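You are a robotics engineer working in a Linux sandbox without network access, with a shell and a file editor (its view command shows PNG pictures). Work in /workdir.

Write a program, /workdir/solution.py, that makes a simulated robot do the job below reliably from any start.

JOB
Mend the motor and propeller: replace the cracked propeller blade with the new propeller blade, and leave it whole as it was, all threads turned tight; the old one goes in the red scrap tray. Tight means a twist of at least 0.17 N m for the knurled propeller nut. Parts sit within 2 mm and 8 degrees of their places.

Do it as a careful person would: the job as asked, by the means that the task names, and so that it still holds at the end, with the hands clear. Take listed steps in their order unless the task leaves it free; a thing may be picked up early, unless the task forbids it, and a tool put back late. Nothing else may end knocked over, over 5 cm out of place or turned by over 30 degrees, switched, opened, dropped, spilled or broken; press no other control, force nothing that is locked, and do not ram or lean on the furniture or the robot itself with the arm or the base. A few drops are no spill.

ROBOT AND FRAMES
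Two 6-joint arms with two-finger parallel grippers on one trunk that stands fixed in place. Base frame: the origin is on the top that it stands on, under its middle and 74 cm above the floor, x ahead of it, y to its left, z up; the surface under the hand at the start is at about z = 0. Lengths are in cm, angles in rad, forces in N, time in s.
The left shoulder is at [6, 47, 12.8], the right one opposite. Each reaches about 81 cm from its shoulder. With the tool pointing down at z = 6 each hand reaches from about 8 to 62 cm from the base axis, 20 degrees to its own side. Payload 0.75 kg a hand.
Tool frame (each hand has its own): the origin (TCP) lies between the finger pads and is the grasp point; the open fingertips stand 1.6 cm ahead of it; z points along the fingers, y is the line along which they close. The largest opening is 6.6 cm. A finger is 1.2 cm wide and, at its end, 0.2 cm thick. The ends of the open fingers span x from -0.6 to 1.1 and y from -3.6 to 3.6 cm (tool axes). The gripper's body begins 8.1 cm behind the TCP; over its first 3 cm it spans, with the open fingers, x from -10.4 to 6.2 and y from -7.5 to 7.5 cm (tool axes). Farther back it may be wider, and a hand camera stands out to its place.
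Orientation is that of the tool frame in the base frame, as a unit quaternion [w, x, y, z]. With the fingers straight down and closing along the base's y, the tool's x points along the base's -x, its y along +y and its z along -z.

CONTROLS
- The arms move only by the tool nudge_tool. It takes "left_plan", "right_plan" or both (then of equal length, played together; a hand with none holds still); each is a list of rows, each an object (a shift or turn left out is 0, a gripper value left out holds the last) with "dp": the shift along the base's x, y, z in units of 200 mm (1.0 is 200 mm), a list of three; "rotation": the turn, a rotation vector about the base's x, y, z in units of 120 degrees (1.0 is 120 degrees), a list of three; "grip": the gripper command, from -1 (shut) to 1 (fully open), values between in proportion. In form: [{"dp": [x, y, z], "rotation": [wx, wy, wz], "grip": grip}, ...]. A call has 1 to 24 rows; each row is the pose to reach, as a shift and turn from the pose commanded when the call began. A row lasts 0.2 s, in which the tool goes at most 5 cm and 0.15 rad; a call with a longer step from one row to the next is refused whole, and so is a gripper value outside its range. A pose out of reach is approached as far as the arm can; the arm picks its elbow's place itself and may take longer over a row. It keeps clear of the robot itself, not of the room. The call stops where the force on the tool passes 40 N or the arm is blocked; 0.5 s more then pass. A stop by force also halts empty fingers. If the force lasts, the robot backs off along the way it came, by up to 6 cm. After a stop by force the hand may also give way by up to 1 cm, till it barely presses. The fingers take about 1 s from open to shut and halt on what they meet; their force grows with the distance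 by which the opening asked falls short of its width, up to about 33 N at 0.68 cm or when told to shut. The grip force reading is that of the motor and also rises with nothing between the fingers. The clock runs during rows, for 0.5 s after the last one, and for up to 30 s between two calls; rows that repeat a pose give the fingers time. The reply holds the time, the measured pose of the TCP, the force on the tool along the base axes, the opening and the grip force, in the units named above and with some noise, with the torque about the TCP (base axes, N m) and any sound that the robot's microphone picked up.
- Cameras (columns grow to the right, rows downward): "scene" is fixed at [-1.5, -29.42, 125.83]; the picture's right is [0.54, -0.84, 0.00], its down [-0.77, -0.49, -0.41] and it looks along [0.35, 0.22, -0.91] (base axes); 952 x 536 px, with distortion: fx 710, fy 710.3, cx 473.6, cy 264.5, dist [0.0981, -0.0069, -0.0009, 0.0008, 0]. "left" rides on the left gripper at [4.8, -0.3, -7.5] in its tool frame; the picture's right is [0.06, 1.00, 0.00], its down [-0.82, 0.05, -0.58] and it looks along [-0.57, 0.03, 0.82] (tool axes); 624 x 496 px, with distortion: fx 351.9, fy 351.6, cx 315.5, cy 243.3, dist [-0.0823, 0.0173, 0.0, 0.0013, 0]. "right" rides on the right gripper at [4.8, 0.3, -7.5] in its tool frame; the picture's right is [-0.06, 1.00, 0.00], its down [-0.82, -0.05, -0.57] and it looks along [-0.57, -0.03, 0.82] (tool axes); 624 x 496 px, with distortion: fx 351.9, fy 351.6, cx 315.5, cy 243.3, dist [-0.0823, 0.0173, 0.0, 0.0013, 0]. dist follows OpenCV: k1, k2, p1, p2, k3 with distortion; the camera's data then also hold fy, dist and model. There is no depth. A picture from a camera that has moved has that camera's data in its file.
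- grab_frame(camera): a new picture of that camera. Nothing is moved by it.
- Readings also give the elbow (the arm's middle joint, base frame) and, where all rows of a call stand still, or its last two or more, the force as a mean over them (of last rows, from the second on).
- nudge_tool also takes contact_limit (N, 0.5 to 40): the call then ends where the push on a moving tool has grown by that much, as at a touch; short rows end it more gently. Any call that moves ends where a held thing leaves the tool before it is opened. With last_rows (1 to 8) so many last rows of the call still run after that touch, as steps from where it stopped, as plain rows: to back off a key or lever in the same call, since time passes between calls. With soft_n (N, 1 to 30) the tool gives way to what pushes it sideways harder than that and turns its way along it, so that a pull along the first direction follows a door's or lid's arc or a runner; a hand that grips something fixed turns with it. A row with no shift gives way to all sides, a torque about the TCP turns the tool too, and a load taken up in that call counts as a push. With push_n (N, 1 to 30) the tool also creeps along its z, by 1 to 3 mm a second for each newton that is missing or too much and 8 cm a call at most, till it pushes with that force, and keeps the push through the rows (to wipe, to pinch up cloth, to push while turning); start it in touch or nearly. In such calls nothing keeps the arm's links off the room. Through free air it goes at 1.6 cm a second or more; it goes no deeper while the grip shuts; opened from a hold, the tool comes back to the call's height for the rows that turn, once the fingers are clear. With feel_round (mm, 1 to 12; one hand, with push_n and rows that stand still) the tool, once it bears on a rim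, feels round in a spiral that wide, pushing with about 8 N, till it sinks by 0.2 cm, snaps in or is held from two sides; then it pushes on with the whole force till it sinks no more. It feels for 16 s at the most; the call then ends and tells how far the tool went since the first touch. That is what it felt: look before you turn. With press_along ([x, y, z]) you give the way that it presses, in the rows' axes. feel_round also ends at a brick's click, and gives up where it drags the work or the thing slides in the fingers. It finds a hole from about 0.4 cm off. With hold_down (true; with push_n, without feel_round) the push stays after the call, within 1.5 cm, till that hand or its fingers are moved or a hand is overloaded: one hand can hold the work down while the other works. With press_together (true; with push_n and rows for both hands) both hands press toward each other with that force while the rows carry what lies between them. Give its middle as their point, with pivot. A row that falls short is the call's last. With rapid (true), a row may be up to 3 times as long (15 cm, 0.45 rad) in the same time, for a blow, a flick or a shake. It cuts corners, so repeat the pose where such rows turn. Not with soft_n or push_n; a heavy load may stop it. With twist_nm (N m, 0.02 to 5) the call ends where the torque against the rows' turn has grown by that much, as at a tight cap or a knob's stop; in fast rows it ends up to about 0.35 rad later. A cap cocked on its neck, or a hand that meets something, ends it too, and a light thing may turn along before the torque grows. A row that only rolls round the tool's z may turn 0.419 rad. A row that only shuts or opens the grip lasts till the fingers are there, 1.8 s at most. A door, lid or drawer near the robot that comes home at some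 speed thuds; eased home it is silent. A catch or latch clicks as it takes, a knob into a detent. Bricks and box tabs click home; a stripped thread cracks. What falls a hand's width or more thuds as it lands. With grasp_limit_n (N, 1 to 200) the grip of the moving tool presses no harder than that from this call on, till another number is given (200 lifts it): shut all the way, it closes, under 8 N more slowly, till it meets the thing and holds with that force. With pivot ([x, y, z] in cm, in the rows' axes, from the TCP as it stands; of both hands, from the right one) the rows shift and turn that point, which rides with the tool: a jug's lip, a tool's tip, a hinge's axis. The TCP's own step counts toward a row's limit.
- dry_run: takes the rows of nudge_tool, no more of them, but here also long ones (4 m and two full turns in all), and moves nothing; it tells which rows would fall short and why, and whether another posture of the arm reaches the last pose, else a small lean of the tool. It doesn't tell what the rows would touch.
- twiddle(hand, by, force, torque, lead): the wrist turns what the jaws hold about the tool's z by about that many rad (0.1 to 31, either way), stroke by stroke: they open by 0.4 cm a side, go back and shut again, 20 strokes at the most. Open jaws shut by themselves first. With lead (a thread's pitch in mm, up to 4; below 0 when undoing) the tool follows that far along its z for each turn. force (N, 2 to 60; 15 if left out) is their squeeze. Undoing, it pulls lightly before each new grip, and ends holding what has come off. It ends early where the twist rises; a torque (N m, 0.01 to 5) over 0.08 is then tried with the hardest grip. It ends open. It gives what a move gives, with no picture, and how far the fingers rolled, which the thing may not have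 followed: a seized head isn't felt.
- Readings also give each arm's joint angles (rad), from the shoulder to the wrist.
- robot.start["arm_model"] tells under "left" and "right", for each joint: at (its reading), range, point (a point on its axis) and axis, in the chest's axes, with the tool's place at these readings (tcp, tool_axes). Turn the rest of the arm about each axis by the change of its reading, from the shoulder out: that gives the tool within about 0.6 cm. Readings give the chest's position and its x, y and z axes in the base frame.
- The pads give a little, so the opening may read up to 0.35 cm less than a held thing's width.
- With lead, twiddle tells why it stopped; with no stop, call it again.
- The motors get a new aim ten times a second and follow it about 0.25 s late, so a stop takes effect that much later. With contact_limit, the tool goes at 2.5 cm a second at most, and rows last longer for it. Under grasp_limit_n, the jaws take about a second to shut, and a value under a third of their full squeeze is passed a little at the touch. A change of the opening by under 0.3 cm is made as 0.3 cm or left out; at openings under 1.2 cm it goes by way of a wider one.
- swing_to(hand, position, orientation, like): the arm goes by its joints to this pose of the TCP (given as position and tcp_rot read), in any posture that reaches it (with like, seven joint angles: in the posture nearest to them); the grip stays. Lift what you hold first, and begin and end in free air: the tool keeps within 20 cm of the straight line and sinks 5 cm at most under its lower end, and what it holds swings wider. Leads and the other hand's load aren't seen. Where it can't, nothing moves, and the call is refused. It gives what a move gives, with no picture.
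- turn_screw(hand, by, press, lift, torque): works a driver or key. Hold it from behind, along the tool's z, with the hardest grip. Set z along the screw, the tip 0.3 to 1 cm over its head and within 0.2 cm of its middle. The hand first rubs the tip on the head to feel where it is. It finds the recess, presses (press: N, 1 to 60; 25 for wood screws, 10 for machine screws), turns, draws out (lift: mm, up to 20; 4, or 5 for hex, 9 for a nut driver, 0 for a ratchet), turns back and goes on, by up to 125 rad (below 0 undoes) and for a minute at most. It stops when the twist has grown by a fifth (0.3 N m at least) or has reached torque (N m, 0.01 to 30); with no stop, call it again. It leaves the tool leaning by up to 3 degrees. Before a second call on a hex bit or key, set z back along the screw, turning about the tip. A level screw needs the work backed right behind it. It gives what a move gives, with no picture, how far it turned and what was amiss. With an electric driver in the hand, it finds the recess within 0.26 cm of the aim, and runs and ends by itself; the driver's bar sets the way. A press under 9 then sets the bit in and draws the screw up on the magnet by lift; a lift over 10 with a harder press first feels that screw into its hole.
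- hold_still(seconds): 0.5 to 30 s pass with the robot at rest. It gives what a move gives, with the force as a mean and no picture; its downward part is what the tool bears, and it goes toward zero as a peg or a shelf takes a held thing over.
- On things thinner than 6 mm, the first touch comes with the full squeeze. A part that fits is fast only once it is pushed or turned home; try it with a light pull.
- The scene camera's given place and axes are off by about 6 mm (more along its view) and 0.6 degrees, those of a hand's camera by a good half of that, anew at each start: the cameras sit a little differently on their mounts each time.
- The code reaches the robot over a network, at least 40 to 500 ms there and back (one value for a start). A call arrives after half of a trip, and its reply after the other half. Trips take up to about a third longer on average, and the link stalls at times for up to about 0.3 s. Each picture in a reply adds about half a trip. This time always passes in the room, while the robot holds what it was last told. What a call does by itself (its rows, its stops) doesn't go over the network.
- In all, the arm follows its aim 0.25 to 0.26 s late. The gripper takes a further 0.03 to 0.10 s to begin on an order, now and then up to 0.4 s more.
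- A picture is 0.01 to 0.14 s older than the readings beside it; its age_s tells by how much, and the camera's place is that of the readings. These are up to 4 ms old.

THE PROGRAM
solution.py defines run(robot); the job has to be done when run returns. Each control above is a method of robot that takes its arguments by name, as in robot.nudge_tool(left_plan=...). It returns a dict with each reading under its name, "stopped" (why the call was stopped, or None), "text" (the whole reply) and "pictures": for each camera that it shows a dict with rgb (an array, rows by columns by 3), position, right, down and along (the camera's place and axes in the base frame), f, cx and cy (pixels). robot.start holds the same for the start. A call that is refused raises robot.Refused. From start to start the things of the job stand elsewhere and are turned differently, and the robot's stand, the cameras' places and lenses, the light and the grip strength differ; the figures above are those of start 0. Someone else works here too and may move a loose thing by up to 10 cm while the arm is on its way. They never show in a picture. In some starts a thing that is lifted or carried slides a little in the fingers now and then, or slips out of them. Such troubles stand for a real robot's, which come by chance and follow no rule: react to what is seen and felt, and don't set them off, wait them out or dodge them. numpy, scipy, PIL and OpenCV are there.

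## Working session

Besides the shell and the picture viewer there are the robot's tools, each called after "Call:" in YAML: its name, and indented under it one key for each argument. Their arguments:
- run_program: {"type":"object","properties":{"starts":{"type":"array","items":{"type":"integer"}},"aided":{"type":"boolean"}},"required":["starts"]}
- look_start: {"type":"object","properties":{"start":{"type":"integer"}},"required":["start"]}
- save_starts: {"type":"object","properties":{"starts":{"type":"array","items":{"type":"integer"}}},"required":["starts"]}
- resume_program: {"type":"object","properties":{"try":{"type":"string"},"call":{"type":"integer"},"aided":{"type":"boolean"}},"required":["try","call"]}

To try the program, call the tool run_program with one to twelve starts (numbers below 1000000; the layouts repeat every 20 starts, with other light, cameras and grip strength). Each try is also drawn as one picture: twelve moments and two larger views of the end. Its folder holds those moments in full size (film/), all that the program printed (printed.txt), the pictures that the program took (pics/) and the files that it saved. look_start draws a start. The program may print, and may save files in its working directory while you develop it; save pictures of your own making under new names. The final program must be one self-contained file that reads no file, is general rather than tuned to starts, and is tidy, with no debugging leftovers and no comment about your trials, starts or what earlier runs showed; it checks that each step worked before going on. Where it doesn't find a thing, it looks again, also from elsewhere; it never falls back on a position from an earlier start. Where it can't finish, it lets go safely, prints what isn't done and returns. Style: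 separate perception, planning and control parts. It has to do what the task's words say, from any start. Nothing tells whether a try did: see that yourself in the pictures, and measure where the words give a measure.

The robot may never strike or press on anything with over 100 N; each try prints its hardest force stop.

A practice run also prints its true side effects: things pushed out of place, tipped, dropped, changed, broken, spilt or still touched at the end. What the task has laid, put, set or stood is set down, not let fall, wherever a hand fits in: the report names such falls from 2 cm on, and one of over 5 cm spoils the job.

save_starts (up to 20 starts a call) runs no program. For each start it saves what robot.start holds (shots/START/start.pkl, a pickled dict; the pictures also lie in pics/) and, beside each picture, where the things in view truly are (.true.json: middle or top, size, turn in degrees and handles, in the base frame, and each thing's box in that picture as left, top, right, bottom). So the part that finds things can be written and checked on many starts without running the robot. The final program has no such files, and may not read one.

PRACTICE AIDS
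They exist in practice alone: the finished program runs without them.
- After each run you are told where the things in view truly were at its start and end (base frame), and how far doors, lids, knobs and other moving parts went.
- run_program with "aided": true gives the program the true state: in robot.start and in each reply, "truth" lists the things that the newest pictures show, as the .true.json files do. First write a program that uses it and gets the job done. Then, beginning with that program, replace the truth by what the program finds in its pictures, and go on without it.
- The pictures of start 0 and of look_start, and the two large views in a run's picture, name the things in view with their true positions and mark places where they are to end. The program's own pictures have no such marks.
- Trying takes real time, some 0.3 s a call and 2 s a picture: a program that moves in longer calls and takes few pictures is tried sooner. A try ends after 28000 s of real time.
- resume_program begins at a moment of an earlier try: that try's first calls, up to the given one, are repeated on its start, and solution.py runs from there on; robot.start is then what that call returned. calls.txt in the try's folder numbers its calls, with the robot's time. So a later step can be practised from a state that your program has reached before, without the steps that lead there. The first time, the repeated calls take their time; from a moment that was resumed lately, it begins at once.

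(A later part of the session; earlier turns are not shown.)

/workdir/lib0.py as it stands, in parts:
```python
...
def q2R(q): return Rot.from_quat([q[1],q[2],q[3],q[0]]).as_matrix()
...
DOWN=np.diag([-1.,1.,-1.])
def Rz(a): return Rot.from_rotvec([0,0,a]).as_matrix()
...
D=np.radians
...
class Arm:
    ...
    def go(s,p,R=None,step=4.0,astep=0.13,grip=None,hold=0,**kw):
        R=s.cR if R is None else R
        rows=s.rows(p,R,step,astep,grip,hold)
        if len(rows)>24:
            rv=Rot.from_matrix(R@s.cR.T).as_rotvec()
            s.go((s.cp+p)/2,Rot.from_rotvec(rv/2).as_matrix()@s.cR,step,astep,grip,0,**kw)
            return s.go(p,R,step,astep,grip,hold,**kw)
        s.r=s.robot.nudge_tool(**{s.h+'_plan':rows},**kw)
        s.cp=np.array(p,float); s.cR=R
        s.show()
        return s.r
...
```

```bash
cd /workdir; python3 -c "
import pickle,numpy as np
np.set_printoptions(suppress=True,linewidth=200)
m,d=pickle.load(open('runs/003_start0/id.pkl','rb'))
for h,p,R,r in d[2:30]+d[46:70]:
    print(p.round(2),r[h+'_position'],r[h+'_joint angles'],r[h+'_ft_force'], [l for l in r['text'].split('\n') if not l.startswith(('left_','right_','t:','chest'))])
import pickle
for s in range(20):
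    r=pickle.load(open(f'shots/{s}/start.pkl','rb'))
    print(r['left_joint angles'],r['right_joint angles'])
"
```

```text
[33.55 11.42 26.08] [33.55, 11.42, 26.08] [0.911, 0.363, 0.0, 0.962, 0.002, 1.833, 0.913] [-0.2, -0.4, 1.1] []
[33.  -1.5 22. ] [33.2, 2.34, 23.12] [1.023, 0.829, 0.0, 0.241, 0.003, 2.08, 1.023] [-1.7, 4.2, -0.9] ['left hand out of reach, approached as far as the arm can: row 3 (row 3: the arm is stretched; short by 0.5 cm and 0.0 rad)', "left joints allow a turn about the tool's z of: [4.014, -1.92]"]
[33.3 -1.5 22. ] [33.39, 1.98, 22.13] [1.023, 0.873, 0.0, 0.19, 0.003, 2.094, 1.023] [0.0, -0.8, -2.3] ["left joints allow a turn about the tool's z of: [0.0, 0.0]"]
[33.6 -1.5 22. ] [33.54, 1.99, 22.02] [1.021, 0.871, 0.0, 0.199, 0.003, 2.089, 1.021] [0.6, -1.2, -1.1] ["left joints allow a turn about the tool's z of: [0.0, 0.0]"]
[33.9 -1.5 22. ] [33.65, 2.33, 23.37] [1.016, 0.824, 0.0, 0.243, 0.003, 2.065, 1.016] [-3.0, 2.9, -0.9] ["left joints allow a turn about the tool's z of: [0.0, 0.0]"]
[34.2 -1.5 22. ] [33.65, 2.35, 23.14] [1.016, 0.831, 0.0, 0.237, 0.003, 2.07, 1.016] [-1.9, 3.0, -1.1] ['left hand out of reach, approached as far as the arm can: row 1 (row 1: the arm is stretched; short by 0.5 cm and 0.0 rad)', "left joints allow a turn about the tool's z of: [4.014, -1.92]"]
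[34.5 -1.5 22. ] [33.89, 2.42, 23.08] [1.011, 0.829, 0.0, 0.243, 0.003, 2.065, 1.011] [-2.2, 4.5, -0.4] ["left joints allow a turn about the tool's z of: [4.014, -1.92]"]
[34.6 -1.5 22. ] [33.9, 2.51, 23.03] [1.011, 0.806, 0.0, 0.288, 0.002, 2.044, 1.009] [-1.2, 0.9, 1.1] ["left joints allow a turn about the tool's z of: [0.0, 0.0]"]
[34.7 -1.5 22. ] [33.99, 2.61, 22.88] [1.007, 0.806, 0.0, 0.293, 0.002, 2.044, 1.005] [-4.0, 6.4, -2.4] ["left joints allow a turn about the tool's z of: [0.0, 0.0]"]
[34.8 -1.5 22. ] [34.0, 2.61, 22.89] [1.007, 0.808, 0.0, 0.291, 0.002, 2.044, 1.005] [-3.3, 5.6, -2.3] ['left hand out of reach, approached as far as the arm can: row 1 (row 1: the arm is stretched; short by 0.3 cm and 0.0 rad)', "left joints allow a turn about the tool's z of: [4.014, -1.92]"]
[34.5 -1.5 22. ] [34.13, 2.41, 21.2] [1.007, 0.81, 0.0, 0.349, 0.002, 2.012, 1.005] [6.3, -9.8, 2.4] ["left joints allow a turn about the tool's z of: [4.014, -1.92]"]
[34.2 -1.5 22. ] [33.95, 2.41, 21.21] [1.011, 0.791, 0.0, 0.387, 0.002, 1.993, 1.009] [8.9, -12.1, 3.2] ["left joints allow a turn about the tool's z of: [4.014, -1.92]"]
[33.9 -1.5 22. ] [33.66, 2.35, 21.31] [1.016, 0.778, 0.0, 0.407, 0.002, 1.984, 1.016] [6.8, -10.8, 4.1] ["left joints allow a turn about the tool's z of: [4.014, -1.92]"]
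[33.6 -1.5 22. ] [33.32, 2.33, 21.43] [1.021, 0.761, 0.0, 0.435, 0.002, 1.972, 1.021] [8.7, -13.6, 5.7] ["left joints allow a turn about the tool's z of: [4.014, -1.92]"]
[33.3 -1.5 22. ] [33.07, 2.34, 21.39] [1.025, 0.738, 0.0, 0.478, 0.002, 1.951, 1.025] [8.9, -14.6, 5.9] ["left joints allow a turn about the tool's z of: [4.014, -1.92]"]
[33.  -1.5 22. ] [32.7, 2.36, 21.35] [1.031, 0.721, 0.0, 0.515, 0.002, 1.934, 1.03] [8.7, -13.8, 5.9] ["left joints allow a turn about the tool's z of: [4.014, -1.92]"]
[32.7 -1.5 22. ] [32.45, 2.4, 21.43] [1.035, 0.707, 0.0, 0.536, 0.002, 1.927, 1.033] [8.8, -13.8, 6.6] ["left joints allow a turn about the tool's z of: [4.014, -1.92]"]
[32.4 -1.5 22. ] [32.11, 2.38, 21.33] [1.04, 0.689, 0.0, 0.572, 0.002, 1.906, 1.038] [9.6, -14.0, 5.6] ["left joints allow a turn about the tool's z of: [4.014, -1.92]"]
[32.1 -1.5 22. ] [31.88, 2.43, 21.34] [1.044, 0.675, 0.0, 0.597, 0.002, 1.897, 1.044] [8.4, -14.3, 5.9] ["left joints allow a turn about the tool's z of: [4.014, -1.92]"]
[31.8 -1.5 22. ] [31.54, 2.43, 21.4] [1.051, 0.661, 0.0, 0.62, 0.002, 1.885, 1.049] [8.9, -14.5, 5.5] ["left joints allow a turn about the tool's z of: [4.014, -1.92]"]
[31.5 -1.5 22. ] [31.19, 2.4, 21.46] [1.056, 0.653, 0.0, 0.635, 0.002, 1.88, 1.054] [7.4, -14.7, 5.4] ["left joints allow a turn about the tool's z of: [4.014, -1.92]"]
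[31.4 -1.5 22. ] [31.08, 2.39, 21.39] [1.058, 0.648, 0.0, 0.646, 0.002, 1.874, 1.056] [8.4, -14.0, 5.7] ["left joints allow a turn about the tool's z of: [4.014, -1.92]"]
[31.3 -1.5 22. ] [30.97, 2.4, 21.42] [1.059, 0.644, 0.0, 0.651, 0.002, 1.874, 1.058] [8.7, -14.2, 7.1] ["left joints allow a turn about the tool's z of: [4.014, -1.92]"]
[33.  -1.5 22. ] [32.3, 2.68, 22.97] [1.035, 0.67, 0.0, 0.548, 0.002, 1.918, 1.033] [-6.3, 11.9, -7.0] ["left joints allow a turn about the tool's z of: [4.014, -1.92]"]
[33.  -1.2 22. ] [32.37, 2.61, 22.14] [1.033, 0.679, 0.0, 0.564, 0.002, 1.911, 1.031] [5.3, -9.0, 5.0] ["left joints allow a turn about the tool's z of: [4.014, -1.92]"]
[33.  -0.9 22. ] [32.48, 2.83, 21.38] [1.03, 0.674, 0.0, 0.599, 0.002, 1.897, 1.028] [7.8, -13.9, 6.2] ["left joints allow a turn about the tool's z of: [4.014, -1.92]"]
[33.  -0.6 22. ] [32.44, 3.13, 21.43] [1.028, 0.653, 0.0, 0.635, 0.002, 1.88, 1.026] [8.4, -14.7, 5.7] ["left joints allow a turn about the tool's z of: [4.014, -1.92]"]
[33.  -0.3 22. ] [32.4, 3.45, 21.49] [1.025, 0.632, 0.0, 0.668, 0.002, 1.868, 1.023] [8.8, -14.3, 6.9] ["left joints allow a turn about the tool's z of: [4.014, -1.92]"]
[33.  -3.2 22. ] [32.47, 1.54, 22.89] [1.044, 0.796, 0.0, 0.312, 0.002, 2.026, 1.044] [-3.9, 7.6, -3.1] ["left joints allow a turn about the tool's z of: [4.014, -1.92]"]
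[33.  -1.5 22. ] [32.3, 2.7, 21.19] [1.035, 0.677, 0.0, 0.597, 0.002, 1.899, 1.033] [7.6, -13.1, 4.9] ["left joints allow a turn about the tool's z of: [4.014, -1.92]"]
[33.  -1.5 22.3] [32.42, 2.74, 22.11] [1.031, 0.661, 0.0, 0.593, 0.002, 1.89, 1.03] [7.2, -12.2, 4.3] ["left joints allow a turn about the tool's z of: [4.014, -1.92]"]
[33.  -1.5 22.6] [32.27, 3.0, 22.61] [1.031, 0.658, 0.0, 0.583, 0.002, 1.911, 1.03] [-5.3, 8.5, -5.5] ["left joints allow a turn about the tool's z of: [4.014, -1.92]"]
[33.  -1.5 22.9] [32.24, 3.08, 23.77] [1.031, 0.661, 0.0, 0.536, 0.002, 1.939, 1.03] [-7.9, 11.4, -7.4] ["left joints allow a turn about the tool's z of: [4.014, -1.92]"]
[33.  -1.5 23.2] [32.27, 3.06, 24.17] [1.031, 0.679, 0.0, 0.49, 0.002, 1.967, 1.03] [-7.6, 13.2, -7.4] ["left joints allow a turn about the tool's z of: [4.014, -1.92]"]
[33.  -1.5 23.5] [32.24, 3.15, 24.44] [1.031, 0.684, 0.0, 0.469, 0.002, 1.981, 1.03] [-7.6, 11.3, -6.6] ["left joints allow a turn about the tool's z of: [4.014, -1.92]"]
[33.  -1.5 23.6] [32.27, 3.11, 24.56] [1.031, 0.695, 0.0, 0.447, 0.002, 1.995, 1.03] [-5.8, 12.6, -6.1] ["left joints allow a turn about the tool's z of: [4.014, -1.92]"]
[33.  -1.5 23.7] [32.3, 3.07, 24.63] [1.031, 0.702, 0.0, 0.431, 0.002, 2.004, 1.03] [-7.3, 10.8, -7.0] ["left joints allow a turn about the tool's z of: [4.014, -1.92]"]
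[33.  -1.5 23.8] [32.31, 3.06, 24.64] [1.031, 0.703, 0.0, 0.428, 0.002, 2.005, 1.03] [-4.2, 6.5, -3.9] ["left joints allow a turn about the tool's z of: [4.014, -1.92]"]
[33.  -1.5 23.5] [32.42, 2.87, 23.4] [1.031, 0.712, 0.0, 0.457, 0.002, 1.988, 1.03] [5.6, -10.4, 5.0] ["left joints allow a turn about the tool's z of: [4.014, -1.92]"]
[33.  -1.5 23.2] [32.48, 2.76, 22.41] [1.031, 0.712, 0.0, 0.492, 0.002, 1.965, 1.028] [7.6, -14.6, 5.3] ["left joints allow a turn about the tool's z of: [4.014, -1.92]"]
[33.  -1.5 22.9] [32.5, 2.75, 22.16] [1.031, 0.703, 0.0, 0.517, 0.002, 1.948, 1.028] [8.5, -13.5, 5.9] ["left joints allow a turn about the tool's z of: [4.014, -1.92]"]
[33.  -1.5 22.6] [32.46, 2.78, 21.92] [1.031, 0.691, 0.0, 0.546, 0.002, 1.93, 1.028] [9.1, -14.6, 6.5] ["left joints allow a turn about the tool's z of: [4.014, -1.92]"]
[33.  -1.5 22.3] [32.43, 2.84, 21.7] [1.031, 0.677, 0.0, 0.579, 0.002, 1.911, 1.028] [8.1, -14.8, 5.8] ["left joints allow a turn about the tool's z of: [4.014, -1.92]"]
[33.  -1.5 22. ] [32.43, 2.81, 21.34] [1.031, 0.674, 0.0, 0.602, 0.002, 1.894, 1.028] [8.2, -13.8, 4.9] ["left joints allow a turn about the tool's z of: [4.014, -1.92]"]
[33.  -1.5 21.7] [32.47, 2.8, 21.09] [1.031, 0.67, 0.0, 0.616, 0.002, 1.883, 1.028] [8.5, -14.1, 5.7] ["left joints allow a turn about the tool's z of: [4.014, -1.92]"]
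[33.  -1.5 21.4] [32.49, 2.78, 20.74] [1.031, 0.663, 0.0, 0.641, 0.002, 1.866, 1.028] [8.2, -14.9, 6.5] ["left joints allow a turn about the tool's z of: [4.014, -1.92]"]
[33.  -1.5 21.1] [32.48, 2.76, 20.36] [1.031, 0.654, 0.0, 0.667, 0.002, 1.847, 1.028] [8.4, -14.4, 6.1] ["left joints allow a turn about the tool's z of: [4.014, -1.92]"]
[33.  -1.5 20.8] [32.47, 2.8, 20.07] [1.031, 0.649, 0.0, 0.689, 0.002, 1.831, 1.028] [7.3, -14.5, 5.4] ["left joints allow a turn about the tool's z of: [4.014, -1.92]"]
[33.  -1.5 20.5] [32.51, 2.75, 19.76] [1.031, 0.648, 0.0, 0.702, 0.002, 1.819, 1.028] [7.6, -14.1, 5.3] ["left joints allow a turn about the tool's z of: [4.014, -1.92]"]
[33.  -1.5 20.4] [32.49, 2.77, 19.65] [1.031, 0.644, 0.0, 0.712, 0.002, 1.813, 1.028] [8.5, -13.9, 5.4] ["left joints allow a turn about the tool's z of: [4.014, -1.92]"]
[33.  -1.5 20.3] [32.49, 2.78, 19.65] [1.031, 0.644, 0.0, 0.712, 0.002, 1.813, 1.028] [7.8, -13.1, 4.4] ["left joints allow a turn about the tool's z of: [4.014, -1.92]"]
[33.  -1.5 22. ] [32.32, 3.09, 22.84] [1.03, 0.635, 0.0, 0.618, 0.002, 1.883, 1.028] [-7.4, 11.7, -6.4] ["left joints allow a turn about the tool's z of: [4.014, -1.92]"]
[0.911, 0.363, 0.0, 0.962, 0.002, 1.833, 0.913] [0.871, 0.094, 0.0, 1.34, 0.002, 1.719, 0.867]
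[0.941, 0.552, 0.0, 0.651, 0.0, 1.953, 0.939] [0.864, 0.035, 0.0, 1.412, 0.0, 1.703, 0.862]
[0.909, 0.344, 0.0, 0.988, 0.0, 1.82, 0.908] [0.871, 0.103, 0.0, 1.33, 0.0, 1.719, 0.869]
[1.086, 0.588, 0.0, 0.59, 0.0, 1.979, 1.086] [0.874, 0.126, 0.0, 1.3, 0.0, 1.728, 0.873]
[1.058, 0.36, 0.0, 0.878, 0.0, 1.916, 1.056] [1.045, 0.279, 0.0, 0.955, 0.002, 1.92, 1.045]
[1.052, 0.346, 0.0, 0.862, 0.0, 1.946, 1.052] [0.918, 0.393, 0.0, 0.915, 0.0, 1.847, 0.913]
[0.89, 0.236, 0.0, 1.152, 0.0, 1.766, 0.888] [0.887, 0.208, 0.0, 1.189, 0.0, 1.758, 0.885]
[0.911, 0.358, 0.0, 0.97, 0.0, 1.827, 0.911] [0.874, 0.154, 0.0, 1.161, -0.002, 1.838, 0.873]
[0.888, 0.229, 0.0, 1.159, 0.0, 1.766, 0.888] [0.895, 0.246, 0.0, 1.134, 0.0, 1.772, 0.895]
[1.058, 0.412, 0.0, 0.749, 0.002, 1.995, 1.056] [0.867, 0.07, 0.0, 1.372, -0.002, 1.712, 0.866]
[0.888, 0.223, 0.0, 1.166, -0.002, 1.765, 0.888] [0.867, 0.075, 0.0, 1.365, 0.0, 1.712, 0.866]
[0.937, 0.525, 0.0, 0.7, -0.002, 1.932, 0.935] [0.855, -0.056, 0.0, 1.367, 0.0, 1.841, 0.852]
[0.909, 0.349, 0.0, 0.983, 0.0, 1.822, 0.906] [0.913, 0.36, 0.0, 0.967, 0.002, 1.829, 0.911]
[1.038, 0.157, 0.0, 1.119, 0.002, 1.878, 1.038] [0.895, 0.262, 0.0, 1.114, 0.002, 1.78, 0.894]
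[1.042, 0.223, 0.0, 1.023, 0.002, 1.909, 1.04] [0.878, 0.159, 0.0, 1.257, 0.002, 1.738, 0.876]
[1.049, 0.293, 0.0, 0.962, 0.0, 1.897, 1.049] [0.901, 0.279, 0.0, 1.084, 0.0, 1.787, 0.897]
[0.929, 0.464, 0.0, 0.801, 0.0, 1.892, 0.925] [1.042, 0.197, 0.0, 1.049, 0.0, 1.904, 1.04]
[0.885, 0.197, 0.0, 1.206, 0.0, 1.752, 0.883] [0.887, 0.202, 0.0, 1.196, 0.002, 1.756, 0.885]
[1.061, 0.456, 0.0, 0.667, 0.0, 2.033, 1.061] [0.684, 0.038, 0.0, 1.41, 0.0, 1.705, 0.682]
[0.892, 0.244, 0.0, 1.14, 0.0, 1.772, 0.89] [0.892, 0.239, 0.0, 1.147, 0.002, 1.772, 0.888]
```

```bash
cd /workdir; cat > kin0.py <<'EOF'
class Kin:
    def __init__(s,start,hand):
        m=start['arm_model'][hand]; idx=[0,1,3,4,5,6]; s.idx=idx
        c=np.array(start['chest position'],float)
        s.q0=np.array(m['at'])[idx]; s.pt=np.array(m['point'])[idx]+c
        ax=np.array(m['axis'])[idx]; s.ax=ax/np.linalg.norm(ax,axis=1,keepdims=True)
        s.p0=np.array(m['tcp'])+c
        s.R0=Rot.from_matrix(np.array(m['tool_axes']).T).as_matrix()
        s.range=np.array(m['range'])[idx]
    def fk(s,q,jac=False):
        R=np.eye(3);t=np.zeros(3);A=[];P=[]
        Rs=Rot.from_rotvec(s.ax*(q-s.q0)[:,None]).as_matrix()
        for a,pt,Rj in zip(s.ax,s.pt,Rs):
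            A.append(R@a);P.append(R@pt+t)
            t=t+R@(pt-Rj@pt);R=R@Rj
        p=R@s.p0+t;R=R@s.R0
        if not jac: return p,R
        A=np.array(A);P=np.array(P)
        return p,R,np.vstack([np.cross(A,p-P).T,A.T])
    def ik(s,p,R,q):
        q=np.array(q,float)
        for _ in range(40):
            pp,RR,J=s.fk(q,True)
            e=np.r_[p-pp,Rot.from_matrix(R@RR.T).as_rotvec()*20]
            J=J*np.array([1,1,1,20,20,20])[:,None]
            dq=np.linalg.solve(J.T@J+1e-3*np.eye(6),J.T@e)
            q+=dq*min(1,0.3/(np.abs(dq).max()+1e-12))
            if np.abs(dq).max()<1e-7: break
        return q
EOF
cat > body.py <<'EOF'
def run(robot):
    L=Arm(robot,'left'); R=Arm(robot,'right')
    data=[]
    def rec(a,pic=False):
        r=dict(a.r); r.pop('pictures',None); r.pop('truth',None)
        if pic: r['pic']=robot.grab_frame(camera=a.h)['pictures'][a.h]
        data.append((a.h,a.cp.copy(),a.cR.copy(),r))
    rec(R)
    L.go([25,25,26],DOWN)
    K=Kin(robot.start,'right')
    p0=np.array([32,-2.5,19.]); R0=Rz(D(60))@DOWN
    R.go([31,-8,20],R0); R.go(p0,R0); rec(R,True)
    q0=K.ik(p0,R0,K.q0); print(q0)
    for j,amp in enumerate([0.015,0.03,0.03,0.04,0.04,0.06]):
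        for d in [0.25,0.5,0.75,1,0.75,0.5,0.25,0,-0.25,-0.5,-0.75,-1,-0.5,0]:
            q=q0.copy(); q[j]+=d*amp
            R.go(*K.fk(q),hold=2); rec(R,abs(d)==1)
    rng=np.random.default_rng(0)
    for k in range(40):
        R.go(p0+rng.uniform(-1.5,1.5,3)*[1,1,0.6],Rot.from_rotvec(D(rng.uniform(-3,3,3))).as_matrix()@R0,hold=k%2*3); rec(R,k<12)
    for yaw in [90,120,150,120,90,60,30,0,-30,-60]:
        R.go(p0,Rz(D(yaw))@DOWN); rec(R,True)
    st={k:v for k,v in robot.start.items() if k not in('pictures',)}
    pickle.dump((st,data),open('id.pkl','wb'))
EOF
cat lib0.py kin0.py body.py | sed 's/^        s.show()/        pass/' > solution.py
```

```text
(no output)
```

Call:
run_program:
  starts: [0,2]

```text
start 0: the program ran to its end; ended at 163 s after 172 calls; force stops 0; side effects: none; picture: runs/004_start0/film.png
truly, at the start (base frame, cm): black cross mount middle [33.0, -1.5, 4.8], turned -90.0 degrees; red motor bell middle [33.0, -1.5, 8.8], turned -90.0 degrees; silver drive collar middle [33.0, -1.5, 8.2], turned -90.0 degrees; grey propeller hub middle [33.0, -1.5, 9.2], turned 180.0 degrees; propeller blade middle [41.5, 16.4, 1.5], turned -90.0 degrees; propeller blade middle [36.1, -6.8, 9.3], turned -60.0 degrees; propeller blade middle [36.1, 3.8, 9.3], turned 60.0 degrees; blue hub plate middle [33.0, -1.5, 10.1], turned -90.0 degrees; white spinner back plate middle [33.0, -1.5, 10.9], turned -90.0 degrees; orange spinner middle [33.0, -1.5, 13.3], turned -90.0 degrees; cracked propeller blade middle [26.9, -1.5, 9.3], turned -180.0 degrees; red scrap tray top [45.5, -20.5, 1.6], turned 90.0 degrees; motor stand middle [33.0, -1.5, 3.0], turned -90.0 degrees; red scrap tray middle [45.5, -20.5, 2.3], turned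 -90.0 degrees; motor building board middle [37.0, -1.5, 0.6], turned -90.0 degrees; blue club t-shirt middle [30.0, -48.2, 5.3], its own corners (two of the hem, then the upper outer ends) [[42.1, -46.1, 5.5], [41.7, -52.6, 5.0], [33.0, -55.3, 5.1], [33.5, -41.0, 5.3]], the middle of its top edge [42.6, -48.2, 4.9], 27% lying open
truly, at the end (base frame, cm): black cross mount middle [33.0, -1.5, 4.8], turned -90.0 degrees; red motor bell middle [33.0, -1.5, 8.8], turned -90.0 degrees; silver drive collar middle [33.0, -1.5, 8.2], turned -90.0 degrees; grey propeller hub middle [33.0, -1.5, 9.2], turned 180.0 degrees; propeller blade middle [41.5, 16.4, 1.5], turned -90.0 degrees; propeller blade middle [36.1, -6.8, 9.3], turned -60.0 degrees; propeller blade middle [36.1, 3.8, 9.3], turned 60.0 degrees; white spinner back plate middle [33.0, -1.5, 10.9], turned -90.0 degrees; orange spinner middle [33.0, -1.5, 13.3], turned -90.0 degrees; cracked propeller blade middle [26.9, -1.5, 9.3], turned -180.0 degrees; red scrap tray top [45.5, -20.5, 1.6], turned 90.0 degrees; motor stand middle [33.0, -1.5, 3.0], turned -90.0 degrees; motor building board middle [37.0, -1.5, 0.6], turned -90.0 degrees; red scrap tray middle [45.5, -20.5, 2.3], turned -90.0 degrees; motor leaflet middle [66.6, 1.0, 13.3], turned -89.0 degrees
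[ 1.04222164e+00  6.05459604e-01  8.01578659e-01 -2.89095554e-05
  1.73526670e+00 -5.79575910e-03]

start 2: the program ran to its end; ended at 195 s after 172 calls; force stops 0; side effects: none; picture: runs/004_start2/film.png
truly, at the start (base frame, cm): black cross mount middle [33.0, -1.5, 4.8], turned -90.0 degrees; red motor bell middle [33.0, -1.5, 8.8], turned -90.0 degrees; silver drive collar middle [33.0, -1.5, 8.2], turned -90.0 degrees; grey propeller hub middle [33.0, -1.5, 9.2], turned 180.0 degrees; propeller blade middle [41.5, 16.4, 1.5], turned -90.0 degrees; propeller blade middle [36.1, -6.8, 9.3], turned -60.0 degrees; propeller blade middle [36.1, 3.8, 9.3], turned 60.0 degrees; blue hub plate middle [33.0, -1.5, 10.1], turned -90.0 degrees; white spinner back plate middle [33.0, -1.5, 10.9], turned -90.0 degrees; orange spinner middle [33.0, -1.5, 13.3], turned -90.0 degrees; cracked propeller blade middle [26.9, -1.5, 9.3], turned -180.0 degrees; red scrap tray top [45.5, -20.5, 1.6], turned 90.0 degrees; motor stand middle [33.0, -1.5, 3.0], turned -90.0 degrees; red scrap tray middle [45.5, -20.5, 2.3], turned -90.0 degrees; motor building board middle [37.0, -1.5, 0.6], turned -90.0 degrees; blue club t-shirt middle [30.0, -48.2, 5.3], its own corners (two of the hem, then the upper outer ends) [[42.1, -46.1, 5.5], [41.7, -52.6, 5.0], [33.0, -55.3, 5.1], [33.5, -41.0, 5.3]], the middle of its top edge [42.6, -48.2, 4.9], 27% lying open
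truly, at the end (base frame, cm): black cross mount middle [33.0, -1.5, 4.8], turned -90.0 degrees; red motor bell middle [33.0, -1.5, 8.8], turned -90.0 degrees; silver drive collar middle [33.0, -1.5, 8.2], turned -90.0 degrees; grey propeller hub middle [33.0, -1.5, 9.2], turned 180.0 degrees; propeller blade middle [41.5, 16.4, 1.5], turned -90.0 degrees; propeller blade middle [36.1, -6.8, 9.3], turned -60.0 degrees; propeller blade middle [36.1, 3.8, 9.3], turned 60.0 degrees; white spinner back plate middle [33.0, -1.5, 10.9], turned -90.0 degrees; orange spinner middle [33.0, -1.5, 13.3], turned -90.0 degrees; cracked propeller blade middle [26.9, -1.5, 9.3], turned -180.0 degrees; red scrap tray top [45.5, -20.5, 1.6], turned 90.0 degrees; motor stand middle [33.0, -1.5, 3.0], turned -90.0 degrees; motor building board middle [37.0, -1.5, 0.6], turned -90.0 degrees; red scrap tray middle [45.5, -20.5, 2.3], turned -90.0 degrees; motor leaflet middle [66.5, 1.6, 13.3], turned -89.0 degrees
[ 1.04189296e+00  6.04548910e-01  8.03225782e-01 -2.01689027e-05
  1.73474948e+00 -6.05529278e-03]
```

```bash
cd /workdir; cat > an1.py <<'EOF'
exec(open('lib0.py').read());exec(open('kin0.py').read())
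import sys
np.set_printoptions(suppress=True,linewidth=220,precision=1)
st,d=pickle.load(open(sys.argv[1]+'/id.pkl','rb'))
K=Kin(st,'right')
E=[];T=[]
for i,(h,p,R,r) in enumerate(d):
    q=np.array(r[h+'_joint angles'])[K.idx]
    qc=K.ik(p,R,q); qm=K.ik(np.array(r[h+'_position']),q2R(r[h+'_tcp_rot']),q)
    pp,RR,J=K.fk(q,True)
    F=r.get(h+'_mean force',r[h+'_ft_force'])
    tau=J.T@np.r_[np.array(F)/100,r[h+'_moment']]
    if i==1: q0=qc
    if i>0:
        E.append(qc-q);T.append(tau)
        if i<86 and len(sys.argv)>2: print(i,'cmd',(qc-q0)*1000,'q',(q-q0)*1000,'tau',(tau*10).round(1),'fkerr',(pp-r[h+'_position'])*10, 'reach' in r['text'])
E=np.array(E);T=np.array(T)
for j in range(6):
    A=np.c_[E[:,j],np.ones(len(E))]; c=np.linalg.lstsq(A,T[:,j],rcond=None)[0]
    print(j,'k %.1f b %.3f res %.3f'%(c[0],c[1],np.std(A@c-T[:,j])),'e range',np.percentile(E[85:,j]*1000,[2,10,25,50,75,90,98]))
EOF
python3 an1.py runs/004_start0 v; python3 an1.py runs/004_start2
```

```text
1 cmd [0. 0. 0. 0. 0. 0.] q [ -7.2 -12.5  25.4  12.   -7.3  -4.2] tau [ 2.1 13.  28.2  0.4 21.4 -0.4] fkerr [-0.5 -0.1  0.4] False
2 cmd [ 3.7 -0.   0.   0.  -0.   0. ] q [-4.2 -5.5 13.4 12.  -4.3 -1.2] tau [-3.3 -3.4 -0.3 -1.5  2.4  0. ] fkerr [ 0.1 -0.5  0.6] False
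3 cmd [ 7.5 -0.   0.   0.  -0.   0. ] q [ 1.8 -5.5 13.4 12.  -5.3  0.8] tau [-3.6 -5.6 -2.4 -1.3  1.6  0.1] fkerr [-0.6 -0.1  0.8] False
4 cmd [11.2 -0.   0.   0.  -0.   0. ] q [ 2.8 -3.5 13.4 12.  -5.3  0.8] tau [-1.8  1.5  8.4 -0.6  7.7 -0. ] fkerr [ 0.7 -0.6 -0.3] False
5 cmd [15. -0.  0.  0. -0.  0.] q [ 8.8 -3.5 13.4 12.  -5.3  2.8] tau [-1.5  7.7 18.4 -0.8 14.7 -0.1] fkerr [ 0.  -0.4 -0.2] False
6 cmd [11.3 -0.   0.  -0.  -0.   0. ] q [ 8.8 -3.5 13.4 12.  -5.3  2.8] tau [ 0.8 -6.6 -7.4  0.3 -3.2  0. ] fkerr [ 0.  -0.4 -0.1] False
7 cmd [ 7.5 -0.   0.  -0.  -0.   0. ] q [ 6.8 -3.5 13.4 12.  -4.3  0.8] tau [ 0.9 11.2 24.5  0.5 18.5  0.1] fkerr [-0.1 -0.4  0. ] False
8 cmd [ 3.7 -0.   0.   0.  -0.   0. ] q [ 2.8 -3.5 11.4 12.  -4.3 -3.2] tau [ 2.1 -3.  -1.7  1.   0.9  0. ] fkerr [ 0.1 -0.   0.2] False
9 cmd [ 0. -0.  0.  0. -0.  0.] q [-0.2 -3.5 11.4 12.  -4.3 -3.2] tau [ 3.3  4.9 11.6  1.   9.  -0.5] fkerr [-0.3 -0.1  0.6] False
10 cmd [-3.8 -0.   0.   0.  -0.   0. ] q [-5.2 -1.5  8.4 12.  -2.3 -3.2] tau [-0.1 10.9 25.6 -0.2 19.7  0.1] fkerr [-0.1 -0.2 -0.4] False
11 cmd [-7.5 -0.   0.  -0.  -0.  -0. ] q [-11.2  -1.5   3.4  14.    6.7  -3.2] tau [ 0.4 11.2 25.6 -0.6 19.4 -0.1] fkerr [ 0.3 -0.6 -0.3] False
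12 cmd [-11.2  -0.    0.    0.   -0.   -0. ] q [-14.2  -1.5   4.4  14.    2.7  -3.2] tau [ 1.  -6.9 -4.   0.5 -0.3  0.1] fkerr [-0.  -0.2 -0.1] False
13 cmd [-15.  -0.   0.  -0.  -0.  -0.] q [-19.2  -1.5   3.4  14.    2.7  -3.2] tau [ 1.2  2.3 10.   0.6  9.1 -0.1] fkerr [ 0.3 -0.1  0.3] False
14 cmd [-7.5 -0.   0.   0.  -0.   0. ] q [-19.2  -1.5   3.4  14.    2.7  -3.2] tau [-1.  10.7 22.9 -0.7 17.1 -0.3] fkerr [ 0.3 -0.2  0.3] False
15 cmd [-0. -0.  0.  0. -0.  0.] q [-11.2  -1.5   4.4  14.    1.7  -3.2] tau [-1.7 -0.6  5.2 -0.3  6.  -0. ] fkerr [ 0.  -0.6  0.2] False
16 cmd [ 0.   7.5  0.   0.  -0.   0. ] q [-9.2  5.5  4.4 12.   1.7 -3.2] tau [-2.5  4.6 15.  -0.8 12.8 -0.2] fkerr [ 0.3 -0.6 -0.3] False
17 cmd [ 0. 15.  0. -0. -0. -0.] q [-7.2 17.5 -0.6 12.   8.7 -3.2] tau [-2.7  3.  12.1 -1.2 10.6 -0.5] fkerr [ 0.  -0.2 -0. ] False
18 cmd [ 0.  22.5  0.  -0.  -0.   0. ] q [-7.2 22.5 -0.6 14.   4.7 -3.2] tau [ 0.3  1.7 10.8 -0.3 11.  -0.1] fkerr [ 0.2 -0.3  0.3] False
19 cmd [ 0. 30.  0. -0. -0.  0.] q [-7.2 29.5 -0.6 12.   4.7 -3.2] tau [-2.2  6.5 18.6 -0.3 15.1  0.1] fkerr [ 0.3 -0.4  0.4] False
20 cmd [ 0.  22.5  0.  -0.  -0.   0. ] q [-7.2 29.5 -0.6 12.   4.7 -3.2] tau [-2.5 -4.  -3.9 -0.8 -1.8 -0.5] fkerr [ 0.4 -0.4  0.5] False
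21 cmd [ 0. 15.  0. -0. -0.  0.] q [-7.2 29.5  1.4 14.   2.7 -3.2] tau [-2.4 -1.5 -3.6 -1.2 -2.7  0.2] fkerr [ 0.2 -0.5  0.3] False
22 cmd [ 0.   7.5  0.  -0.  -0.   0. ] q [-7.2 29.5  1.4 14.   2.7 -3.2] tau [-1.8  0.5 -4.1 -0.5 -3.6  0.2] fkerr [ 0.2 -0.4 -0. ] False
23 cmd [ 0. -0.  0. -0. -0.  0.] q [-7.2 29.5  1.4 12.   2.7 -3.2] tau [ -2.1  -3.  -18.   -0.2 -16.5  -0.1] fkerr [-0.  -0.6 -0.1] False
24 cmd [ 0.  -7.5  0.  -0.  -0.   0. ] q [-7.2 26.5  1.4 14.   2.7 -3.2] tau [ -1.4  -1.7 -19.8  -0.8 -20.3   0.3] fkerr [ 0.3 -0.3  0.3] False
25 cmd [  0. -15.   0.  -0.  -0.   0.] q [-7.2 17.5  3.4 14.   4.7 -3.2] tau [ -0.8   0.2 -17.    0.2 -17.4  -0.1] fkerr [ 0.1 -0.8 -0.1] False
26 cmd [  0.  -22.5   0.   -0.   -0.    0. ] q [-7.2 10.5  3.4 14.   2.7 -3.2] tau [ -0.4  -4.4 -24.6  -0.  -22.8   0.1] fkerr [ 0.3 -0.6 -0.4] False
27 cmd [  0. -30.   0.  -0.  -0.   0.] q [-7.2  0.5  4.4 14.   1.7 -3.2] tau [ -2.1  -5.7 -26.6  -0.6 -24.2   0.1] fkerr [ 0.2 -0.5 -0.6] False
28 cmd [  0. -15.   0.  -0.  -0.   0.] q [-7.2 -1.5  1.4 16.   4.7 -3.2] tau [ 0.5  9.4 11.8 -0.1  6.4  0.2] fkerr [ 0.3 -0.6  0.4] False
29 cmd [ 0. -0.  0. -0. -0.  0.] q [-5.2  0.5 -2.6 16.   6.7 -3.2] tau [ 0.5  7.3 19.2  0.1 16.5  0.1] fkerr [-0.7  0.3 -0.4] False
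30 cmd [ 0.  -0.   7.5 -0.  -0.  -0. ] q [-5.2  0.5 -2.6 12.   6.7 -3.2] tau [ 0.1 -6.9 -3.2  0.5  0.5 -0. ] fkerr [-0.4 -0.1 -0.1] False
31 cmd [ 0. -0. 15. -0. -0.  0.] q [-5.2  0.5  6.4 12.   6.7 -3.2] tau [-1.  -6.8 -1.  -0.1  2.1  0.2] fkerr [-0.4 -0.2 -0.1] False
32 cmd [ 0.  -0.  22.5 -0.  -0.  -0. ] q [-5.2  1.5  8.4 12.   9.7 -3.2] tau [-0.6 -7.1 -1.4 -0.2  2.   0.2] fkerr [-0.5 -0.5  0.1] False
33 cmd [ 0. -0. 30. -0. -0. -0.] q [-5.2  1.5 17.4 12.   9.7 -3.2] tau [ 1.1 -5.7 -2.8  0.2 -0.3 -0.3] fkerr [-0.4 -0.2  0.5] False
34 cmd [ 0.  -0.  22.5 -0.  -0.   0. ] q [-5.2  3.5 17.4 12.   8.7 -3.2] tau [ 0.2 -5.  -3.5  0.4  0.5  0.1] fkerr [-0.4 -0.1 -0.2] False
35 cmd [ 0. -0. 15. -0. -0.  0.] q [-5.2  7.5  1.4 12.  18.7 -3.2] tau [ 0.1  4.6 13.4 -0.  12.2  0. ] fkerr [-0.5 -0.1 -0. ] False
36 cmd [ 0.  -0.   7.5 -0.  -0.   0. ] q [-5.2  7.5 10.4 14.   4.7 -3.2] tau [ -0.4 -10.8 -16.6  -0.5 -10.4  -0.2] fkerr [-0.3 -0.3 -0.4] False
37 cmd [ 0. -0.  0. -0. -0.  0.] q [-5.2  7.5 10.4 17.   4.7 -3.2] tau [ 2.1  1.6  4.5  0.3  4.4 -0.2] fkerr [-0.6 -0.2 -0.4] False
38 cmd [ 0.  -0.  -7.5  0.  -0.   0. ] q [-7.2  7.5  1.4 17.   4.7 -3.2] tau [ 0.6 13.3 21.2  0.  14.2 -0.3] fkerr [ 0.2 -0.4 -0.2] False
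39 cmd [  0.  -0. -15.   0.  -0.   0.] q [-7.2  7.5 -5.6 17.   4.7 -3.2] tau [ 1.3 13.7 21.9  0.4 15.2 -0.4] fkerr [ 0.3 -0.4 -0.2] False
40 cmd [  0.   -0.  -22.5  -0.   -0.    0. ] q [ -7.2   7.5 -23.6  16.    6.7  -3.2] tau [-0.4 12.5 22.   0.3 16.   0.1] fkerr [-0.1 -0.4  0.4] False
41 cmd [  0.  -0. -30.  -0.  -0.   0.] q [ -7.2   7.5 -33.6  12.    9.7  -3.2] tau [ 0.2 10.4 20.8  0.3 16.7 -0.2] fkerr [ 0.7 -0.2  0.3] False
42 cmd [  0.  -0. -15.  -0.  -0.   0.] q [ -5.2   7.5 -17.6  14.    6.7  -3.2] tau [ -1.4 -11.2 -15.1  -0.8  -8.5   0.3] fkerr [-0.5 -0.1  0.6] False
43 cmd [ 0. -0.  0.  0. -0.  0.] q [-5.2  7.5  1.4 12.  -2.3 -3.2] tau [ -0.9 -11.  -16.    0.4 -11.   -0.5] fkerr [0.3 0.  0.1] False
44 cmd [ 0. -0.  0. 10. -0.  0.] q [-5.2  7.5  8.4 21.  -4.3 -3.2] tau [ -0.4  -7.9 -13.2  -0.7  -9.4   0.1] fkerr [ 0.3 -0.6  0.1] False
45 cmd [ 0. -0.  0. 20. -0. -0.] q [-4.2  7.5  6.4 28.   1.7 -1.2] tau [-0.8 12.7 21.8 -0.7 14.8 -0. ] fkerr [-0.4 -0.4  0. ] False
46 cmd [ 0. -0.  0. 30. -0. -0.] q [-4.2  7.5  4.4 40.   1.7 -1.2] tau [ 1.   1.5  2.5 -0.2  2.4 -0.2] fkerr [ 0.1 -0.4  0.7] False
47 cmd [-0. -0.  0. 40. -0. -0.] q [-4.2  7.5  4.4 47.   1.7 -1.2] tau [-0.4  8.9 15.8 -1.2 10.5  0.1] fkerr [-0.1 -0.3  0.3] False
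48 cmd [-0. -0.  0. 30. -0. -0.] q [-4.2  8.5  4.4 44.   1.7 -1.2] tau [ 2.9  3.2  5.   1.3  3.7 -0.1] fkerr [-0.1 -0.4 -0.2] False
49 cmd [ 0. -0.  0. 20. -0. -0.] q [-4.2  8.5 -2.6 35.   6.7 -1.2] tau [ 1.  14.2 25.5 -0.1 17.8 -0.2] fkerr [-0.1 -0.2 -0.2] False
50 cmd [ 0. -0.  0. 10. -0. -0.] q [-4.2  8.5 -2.6 24.   6.7 -3.2] tau [ 0.4 -5.8 -6.4  0.5 -2.4  0. ] fkerr [-0.1 -0.1 -0.1] False
51 cmd [ 0. -0.  0. -0. -0.  0.] q [-4.2  8.5 -2.6 14.   6.7 -3.2] tau [ 0.6 -6.9 -9.2  0.9 -4.8  0.2] fkerr [ 0.1 -0.3 -0.1] False
52 cmd [  0.  -0.   0. -10.  -0.   0.] q [-4.2  8.5 -2.6  5.   6.7 -3.2] tau [-0.5  5.9 11.9  0.4  9.2  0.1] fkerr [-0.2 -0.3  0.1] False
53 cmd [  0.  -0.   0. -20.  -0.   0.] q [-4.2  8.5 -0.6 -5.   4.7 -3.2] tau [ -0.4  -9.4 -12.8   0.3  -7.1  -0. ] fkerr [-0.1 -0.3  0.1] False
54 cmd [  0.  -0.   0. -30.  -0.   0.] q [ -4.2   8.5   8.4 -14.   -0.3  -3.2] tau [ -0.8 -10.5 -17.5  -0.  -11.8  -0.2] fkerr [-0.3 -0.4 -0.2] False
55 cmd [  0.  -0.   0. -40.  -0.   0.] q [ -4.2   8.5   8.4 -24.    2.7  -3.2] tau [-0.   1.9  0.5  0.3  0.2 -0.1] fkerr [-0.1 -0.5 -0.1] False
56 cmd [  0.  -0.   0. -20.  -0.   0.] q [-4.2  8.5  8.4 -9.   1.7 -3.2] tau [-1.4  7.2  8.4 -0.7  5.4  0.1] fkerr [-0.1 -0.5 -0.3] False
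57 cmd [ 0. -0.  0. -0. -0.  0.] q [-4.2  8.5  6.4  9.   2.7 -1.2] tau [-0.6 11.6 17.4 -0.6 10.6 -0.2] fkerr [-0.1 -0.3 -0.3] False
58 cmd [ 0. -0.  0. -0. 10.  0.] q [-4.2  8.5  6.4  9.   8.7 -1.2] tau [-2.6  2.4  2.9 -0.7  0.9  0.2] fkerr [-0.2 -0.5 -0.3] False
59 cmd [ 0. -0.  0. -0. 20.  0.] q [-4.2  8.5 -5.6 10.  29.7 -1.2] tau [-1.8 11.8 20.4 -1.4 13.7  0.2] fkerr [ 0.2 -0.2  0.3] False
60 cmd [ 0. -0.  0.  0. 30.  0.] q [-4.2  8.5  3.4 10.  29.7 -1.2] tau [  0.9 -10.9 -15.9   0.6 -11.    0.3] fkerr [-0.  -0.5 -0.3] False
61 cmd [ 0. -0.  0. -0. 40.  0.] q [-4.2  8.5  6.4 12.  34.7 -1.2] tau [  2.5  -9.3 -14.8   0.4 -10.4   0.1] fkerr [-0.  -0.2  0.1] False
62 cmd [ 0. -0.  0.  0. 30.  0.] q [-4.2  8.5  6.4 14.  32.7 -1.2] tau [1.5 2.9 4.8 0.4 4.2 0.4] fkerr [-0.2  0.   0.1] False
63 cmd [ 0. -0.  0.  0. 20.  0.] q [-4.2  8.5  6.4 14.  23.7 -1.2] tau [ 1.3 -0.3 -1.1  0.5 -0.2  0.6] fkerr [-0.1 -0.   0.2] False
64 cmd [ 0. -0.  0. -0. 10.  0.] q [-5.2  8.5  8.4 14.  13.7 -1.2] tau [ 1.7 -4.2 -6.   1.4 -2.9  0.5] fkerr [ 0.1 -0.7 -0.1] False
65 cmd [ 0. -0.  0.  0. -0.  0.] q [-5.2  8.5  6.4 14.   6.7 -1.2] tau [0.6 3.5 6.6 0.3 6.  0.1] fkerr [ 0.1 -0.4 -0.1] False
66 cmd [ -0.  -0.   0.  -0. -10.  -0.] q [-5.2  8.5  4.4 14.  -0.3 -1.2] tau [ 2.3  8.4 14.5  0.7 10.6  0. ] fkerr [ 0.1 -0.2  0.2] False
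67 cmd [ -0.  -0.   0.   0. -20.  -0.] q [-5.2  8.5  4.4 14.  -9.3 -1.2] tau [ 0.3  8.8 15.9  0.2 11.7 -0.1] fkerr [-0.2 -0.4  0.1] False
68 cmd [  0.  -0.   0.   0. -30.   0.] q [ -5.2   8.5   4.4  14.  -30.3  -1.2] tau [ 0.2 -4.5 -7.2  0.6 -4.   0.4] fkerr [ 0.3 -0.3  0.4] False
69 cmd [  0.  -0.   0.  -0. -40.   0.] q [ -5.2   8.5   8.4  14.  -44.3  -1.2] tau [ 0.5 -4.6 -8.5  0.5 -5.3 -0.4] fkerr [ 0.2 -0.2  0.4] False
70 cmd [  0.  -0.   0.  -0. -20.   0.] q [ -5.2   8.5   3.4  12.  -19.3  -1.2] tau [ 0.5 12.  19.3  0.6 12.7 -0.2] fkerr [-0.4 -0.5 -0.3] False
71 cmd [ 0. -0.  0.  0. -0.  0.] q [-5.2  8.5  3.4 14.   2.7 -1.2] tau [-0.1  2.2  2.9 -0.2  1.1  0.3] fkerr [-0.3 -0.2 -0.1] False
72 cmd [ 0. -0.  0. -0. -0. 15.] q [-5.2  8.5  3.4 10.   1.7  3.8] tau [ 0.  -7.  -9.2  0.5 -4.7 -0.5] fkerr [ 0.  -0.3 -0.1] False
73 cmd [ 0. -0.  0. -0. -0. 30.] q [-5.2  8.5  4.4 12.  -0.3 22.8] tau [-1.6 -1.7 -2.4 -1.4 -0.7 -0.3] fkerr [ 0.1 -0.2  0.1] False
74 cmd [ 0. -0.  0. -0. -0. 45.] q [-5.2  8.5 11.4 10.  -4.3 38.8] tau [ -4.1 -12.8 -21.7  -1.  -14.5   0. ] fkerr [ 0.1 -0.5 -0.1] False
75 cmd [ 0. -0.  0. -0. -0. 60.] q [-5.2  8.5 11.4 12.  -4.3 54.8] tau [-2.4  2.   2.6 -1.7  2.  -0.2] fkerr [ 0.1 -0.5 -0.1] False
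76 cmd [ 0. -0.  0. -0. -0. 45.] q [-5.2  8.5 11.4 12.  -2.3 45.8] tau [-1.6 10.1 14.1 -1.5  9.1 -0.2] fkerr [-0.  -0.6 -0.3] False
77 cmd [ 0. -0.  0. -0. -0. 30.] q [-5.2  8.5 10.4 14.  -2.3 29.8] tau [ 0.1  5.3  6.  -0.1  2.8  0.4] fkerr [ 0.  -0.3 -0.1] False
78 cmd [ 0. -0.  0. -0. -0. 15.] q [-5.2  8.5 10.4 10.  -0.3 17.8] tau [-1.3 12.7 18.7  0.3 11.5  0.1] fkerr [ 0.3 -0.6 -0.3] False
79 cmd [ 0. -0.  0. -0. -0.  0.] q [-5.2  8.5 10.4 12.  -0.3  0.8] tau [-0.7  4.4  7.4 -0.5  4.8  0.5] fkerr [ 0.1 -0.6 -0.5] False
80 cmd [  0.  -0.   0.   0.  -0. -15.] q [ -5.2   8.5   1.4  10.    6.7 -13.2] tau [-1.6 11.1 19.9 -0.1 14.4 -0.1] fkerr [ 0.1 -0.8 -0.1] False
81 cmd [  0.  -0.   0.  -0.  -0. -30.] q [ -5.2   8.5  11.4  12.   -5.3 -29.2] tau [ -0.   -9.5 -18.5  -0.1 -13.2   0.1] fkerr [ 0.3 -0.2 -0.2] False
82 cmd [  0.  -0.   0.  -0.  -0. -45.] q [ -5.2   8.5  11.4  12.   -0.3 -46.2] tau [ 0.8  7.8 11.6  0.2  7.4  0.1] fkerr [-0.1 -0.5 -0.1] False
83 cmd [  0.  -0.   0.  -0.  -0. -60.] q [ -5.2   8.5  10.4  14.   -0.3 -62.2] tau [1.2 8.6 9.2 0.1 4.2 0.1] fkerr [-0.1 -0.3 -0. ] False
84 cmd [  0.  -0.   0.  -0.  -0. -30.] q [ -5.2   8.5   6.4  12.    4.7 -36.2] tau [-1.1 14.2 21.2 -0.5 13.7 -0. ] fkerr [ 0.4 -0.3 -0.2] False
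85 cmd [ 0. -0.  0. -0. -0.  0.] q [-5.2  8.5 -0.6 10.   8.7 -4.2] tau [-0.2  5.8 11.   0.2  8.9  0. ] fkerr [ 0.1 -0.3 -0.1] False
0 k -25.3 b 0.113 res 0.188 e range [-0.2  0.6  3.   5.4  7.6 10.  12.2]
1 k 28.3 b 0.487 res 0.739 e range [-47.2 -38.5 -29.1 -20.3   2.5   9.3  15.2]
2 k -37.4 b 0.047 res 1.758 e range [-34.2 -20.4 -11.8  -6.5   4.6  23.7  31.6]
3 k -3.4 b -0.050 res 0.082 e range [-20.9 -17.7 -15.9 -13.4 -10.9  -8.1   7.9]
4 k 5.8 b 0.137 res 1.460 e range [-38.7 -22.3  -9.1  -2.4   3.8   7.9  14.5]
5 k -2.9 b 0.008 res 0.022 e range [-5.4 -2.5 -0.3  4.1  6.8 10.2 12.8]
0 k -30.9 b 0.159 res 0.158 e range [-2.3  1.6  3.3  4.9  7.3  9.8 10.5]
1 k 28.0 b 0.394 res 0.810 e range [-45.2 -39.9 -33.  -22.5  -1.7   6.1   8.1]
2 k -56.9 b 0.061 res 1.729 e range [-19.3 -15.3  -8.    4.8  12.1  23.1  37.7]
3 k -0.5 b 0.002 res 0.070 e range [-20.8 -17.6 -16.2 -14.3 -11.1  -8.4   9.9]
4 k 25.7 b 0.185 res 1.412 e range [-39.  -18.7 -13.9  -7.   -0.8   7.4  10. ]
5 k -2.0 b 0.009 res 0.023 e range [-3.2 -0.7  2.2  5.1  6.9 10.1 13.1]
```

```bash
cd /workdir; cat > body.py <<'EOF'
def run(robot):
    L=Arm(robot,'left'); R=Arm(robot,'right')
    data=[]
    def rec(a,tag):
        r=dict(a.r); r.pop('pictures',None); r.pop('truth',None)
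        data.append((tag,a.cp.copy(),a.cR.copy(),r))
    R.cR=DOWN
    L.go([25,25,26],DOWN)
    p0=np.array([32,-2.5,19.]); R0=Rz(D(60))@DOWN
    R.go([31,-8,20],R0); R.go(p0,R0); rec(R,'go')
    for k in range(8): R.go(p0,R0); rec(R,'zero')
    for k in range(4): R.r=robot.hold_still(seconds=0.5); rec(R,'hold')
    for k in range(4): R.go(p0,R0,hold=8); rec(R,'zero8')
    rad=np.array([26,44.5,0]); rad/=np.linalg.norm(rad); tan=np.cross([0,0,1],rad)
    p=p0.copy()
    for nm,v in (('z',np.array([0,0,1.])),('rad',rad),('tan',tan)):
        for sg in (-1,1):
            for k in range(12):
                p=p+sg*0.1*v; R.go(p,R0); rec(R,nm+str(sg))
    st={k:v for k,v in robot.start.items() if k not in('pictures',)}
    pickle.dump((st,data),open('id.pkl','wb'))
EOF
cat lib0.py kin0.py body.py | sed 's/^        s.show()/        pass/' > solution.py
cat > an2.py <<'EOF'
exec(open('lib0.py').read());exec(open('kin0.py').read())
import sys
np.set_printoptions(suppress=True,linewidth=220,precision=1,formatter={'float':lambda x:'%5.1f'%x})
st,d=pickle.load(open(sys.argv[1]+'/id.pkl','rb'))
K=Kin(st,'right');h='right'
rad=np.array([26,44.5,0]); rad/=np.linalg.norm(rad); tan=np.cross([0,0,1],rad); B=np.array([rad,tan,[0,0,1]])
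for i,(tag,p,R,r) in enumerate(d):
    q=np.array(r[h+'_joint angles'])[K.idx]
    qc=K.ik(p,R,q)
    if i==0: q0=qc;p0=p
    print('%5s %.1f'%(tag,r['t']),'c',B@(p-p0)*10,'p',B@(r[h+'_position']-p0)*10,'qc',(qc-q0)[:3]*1000,'e',(q-qc)*1000,'F',B@r[h+'_ft_force'],'M',B@r[h+'_moment']*100)
EOF
```

```text
(no output)
```

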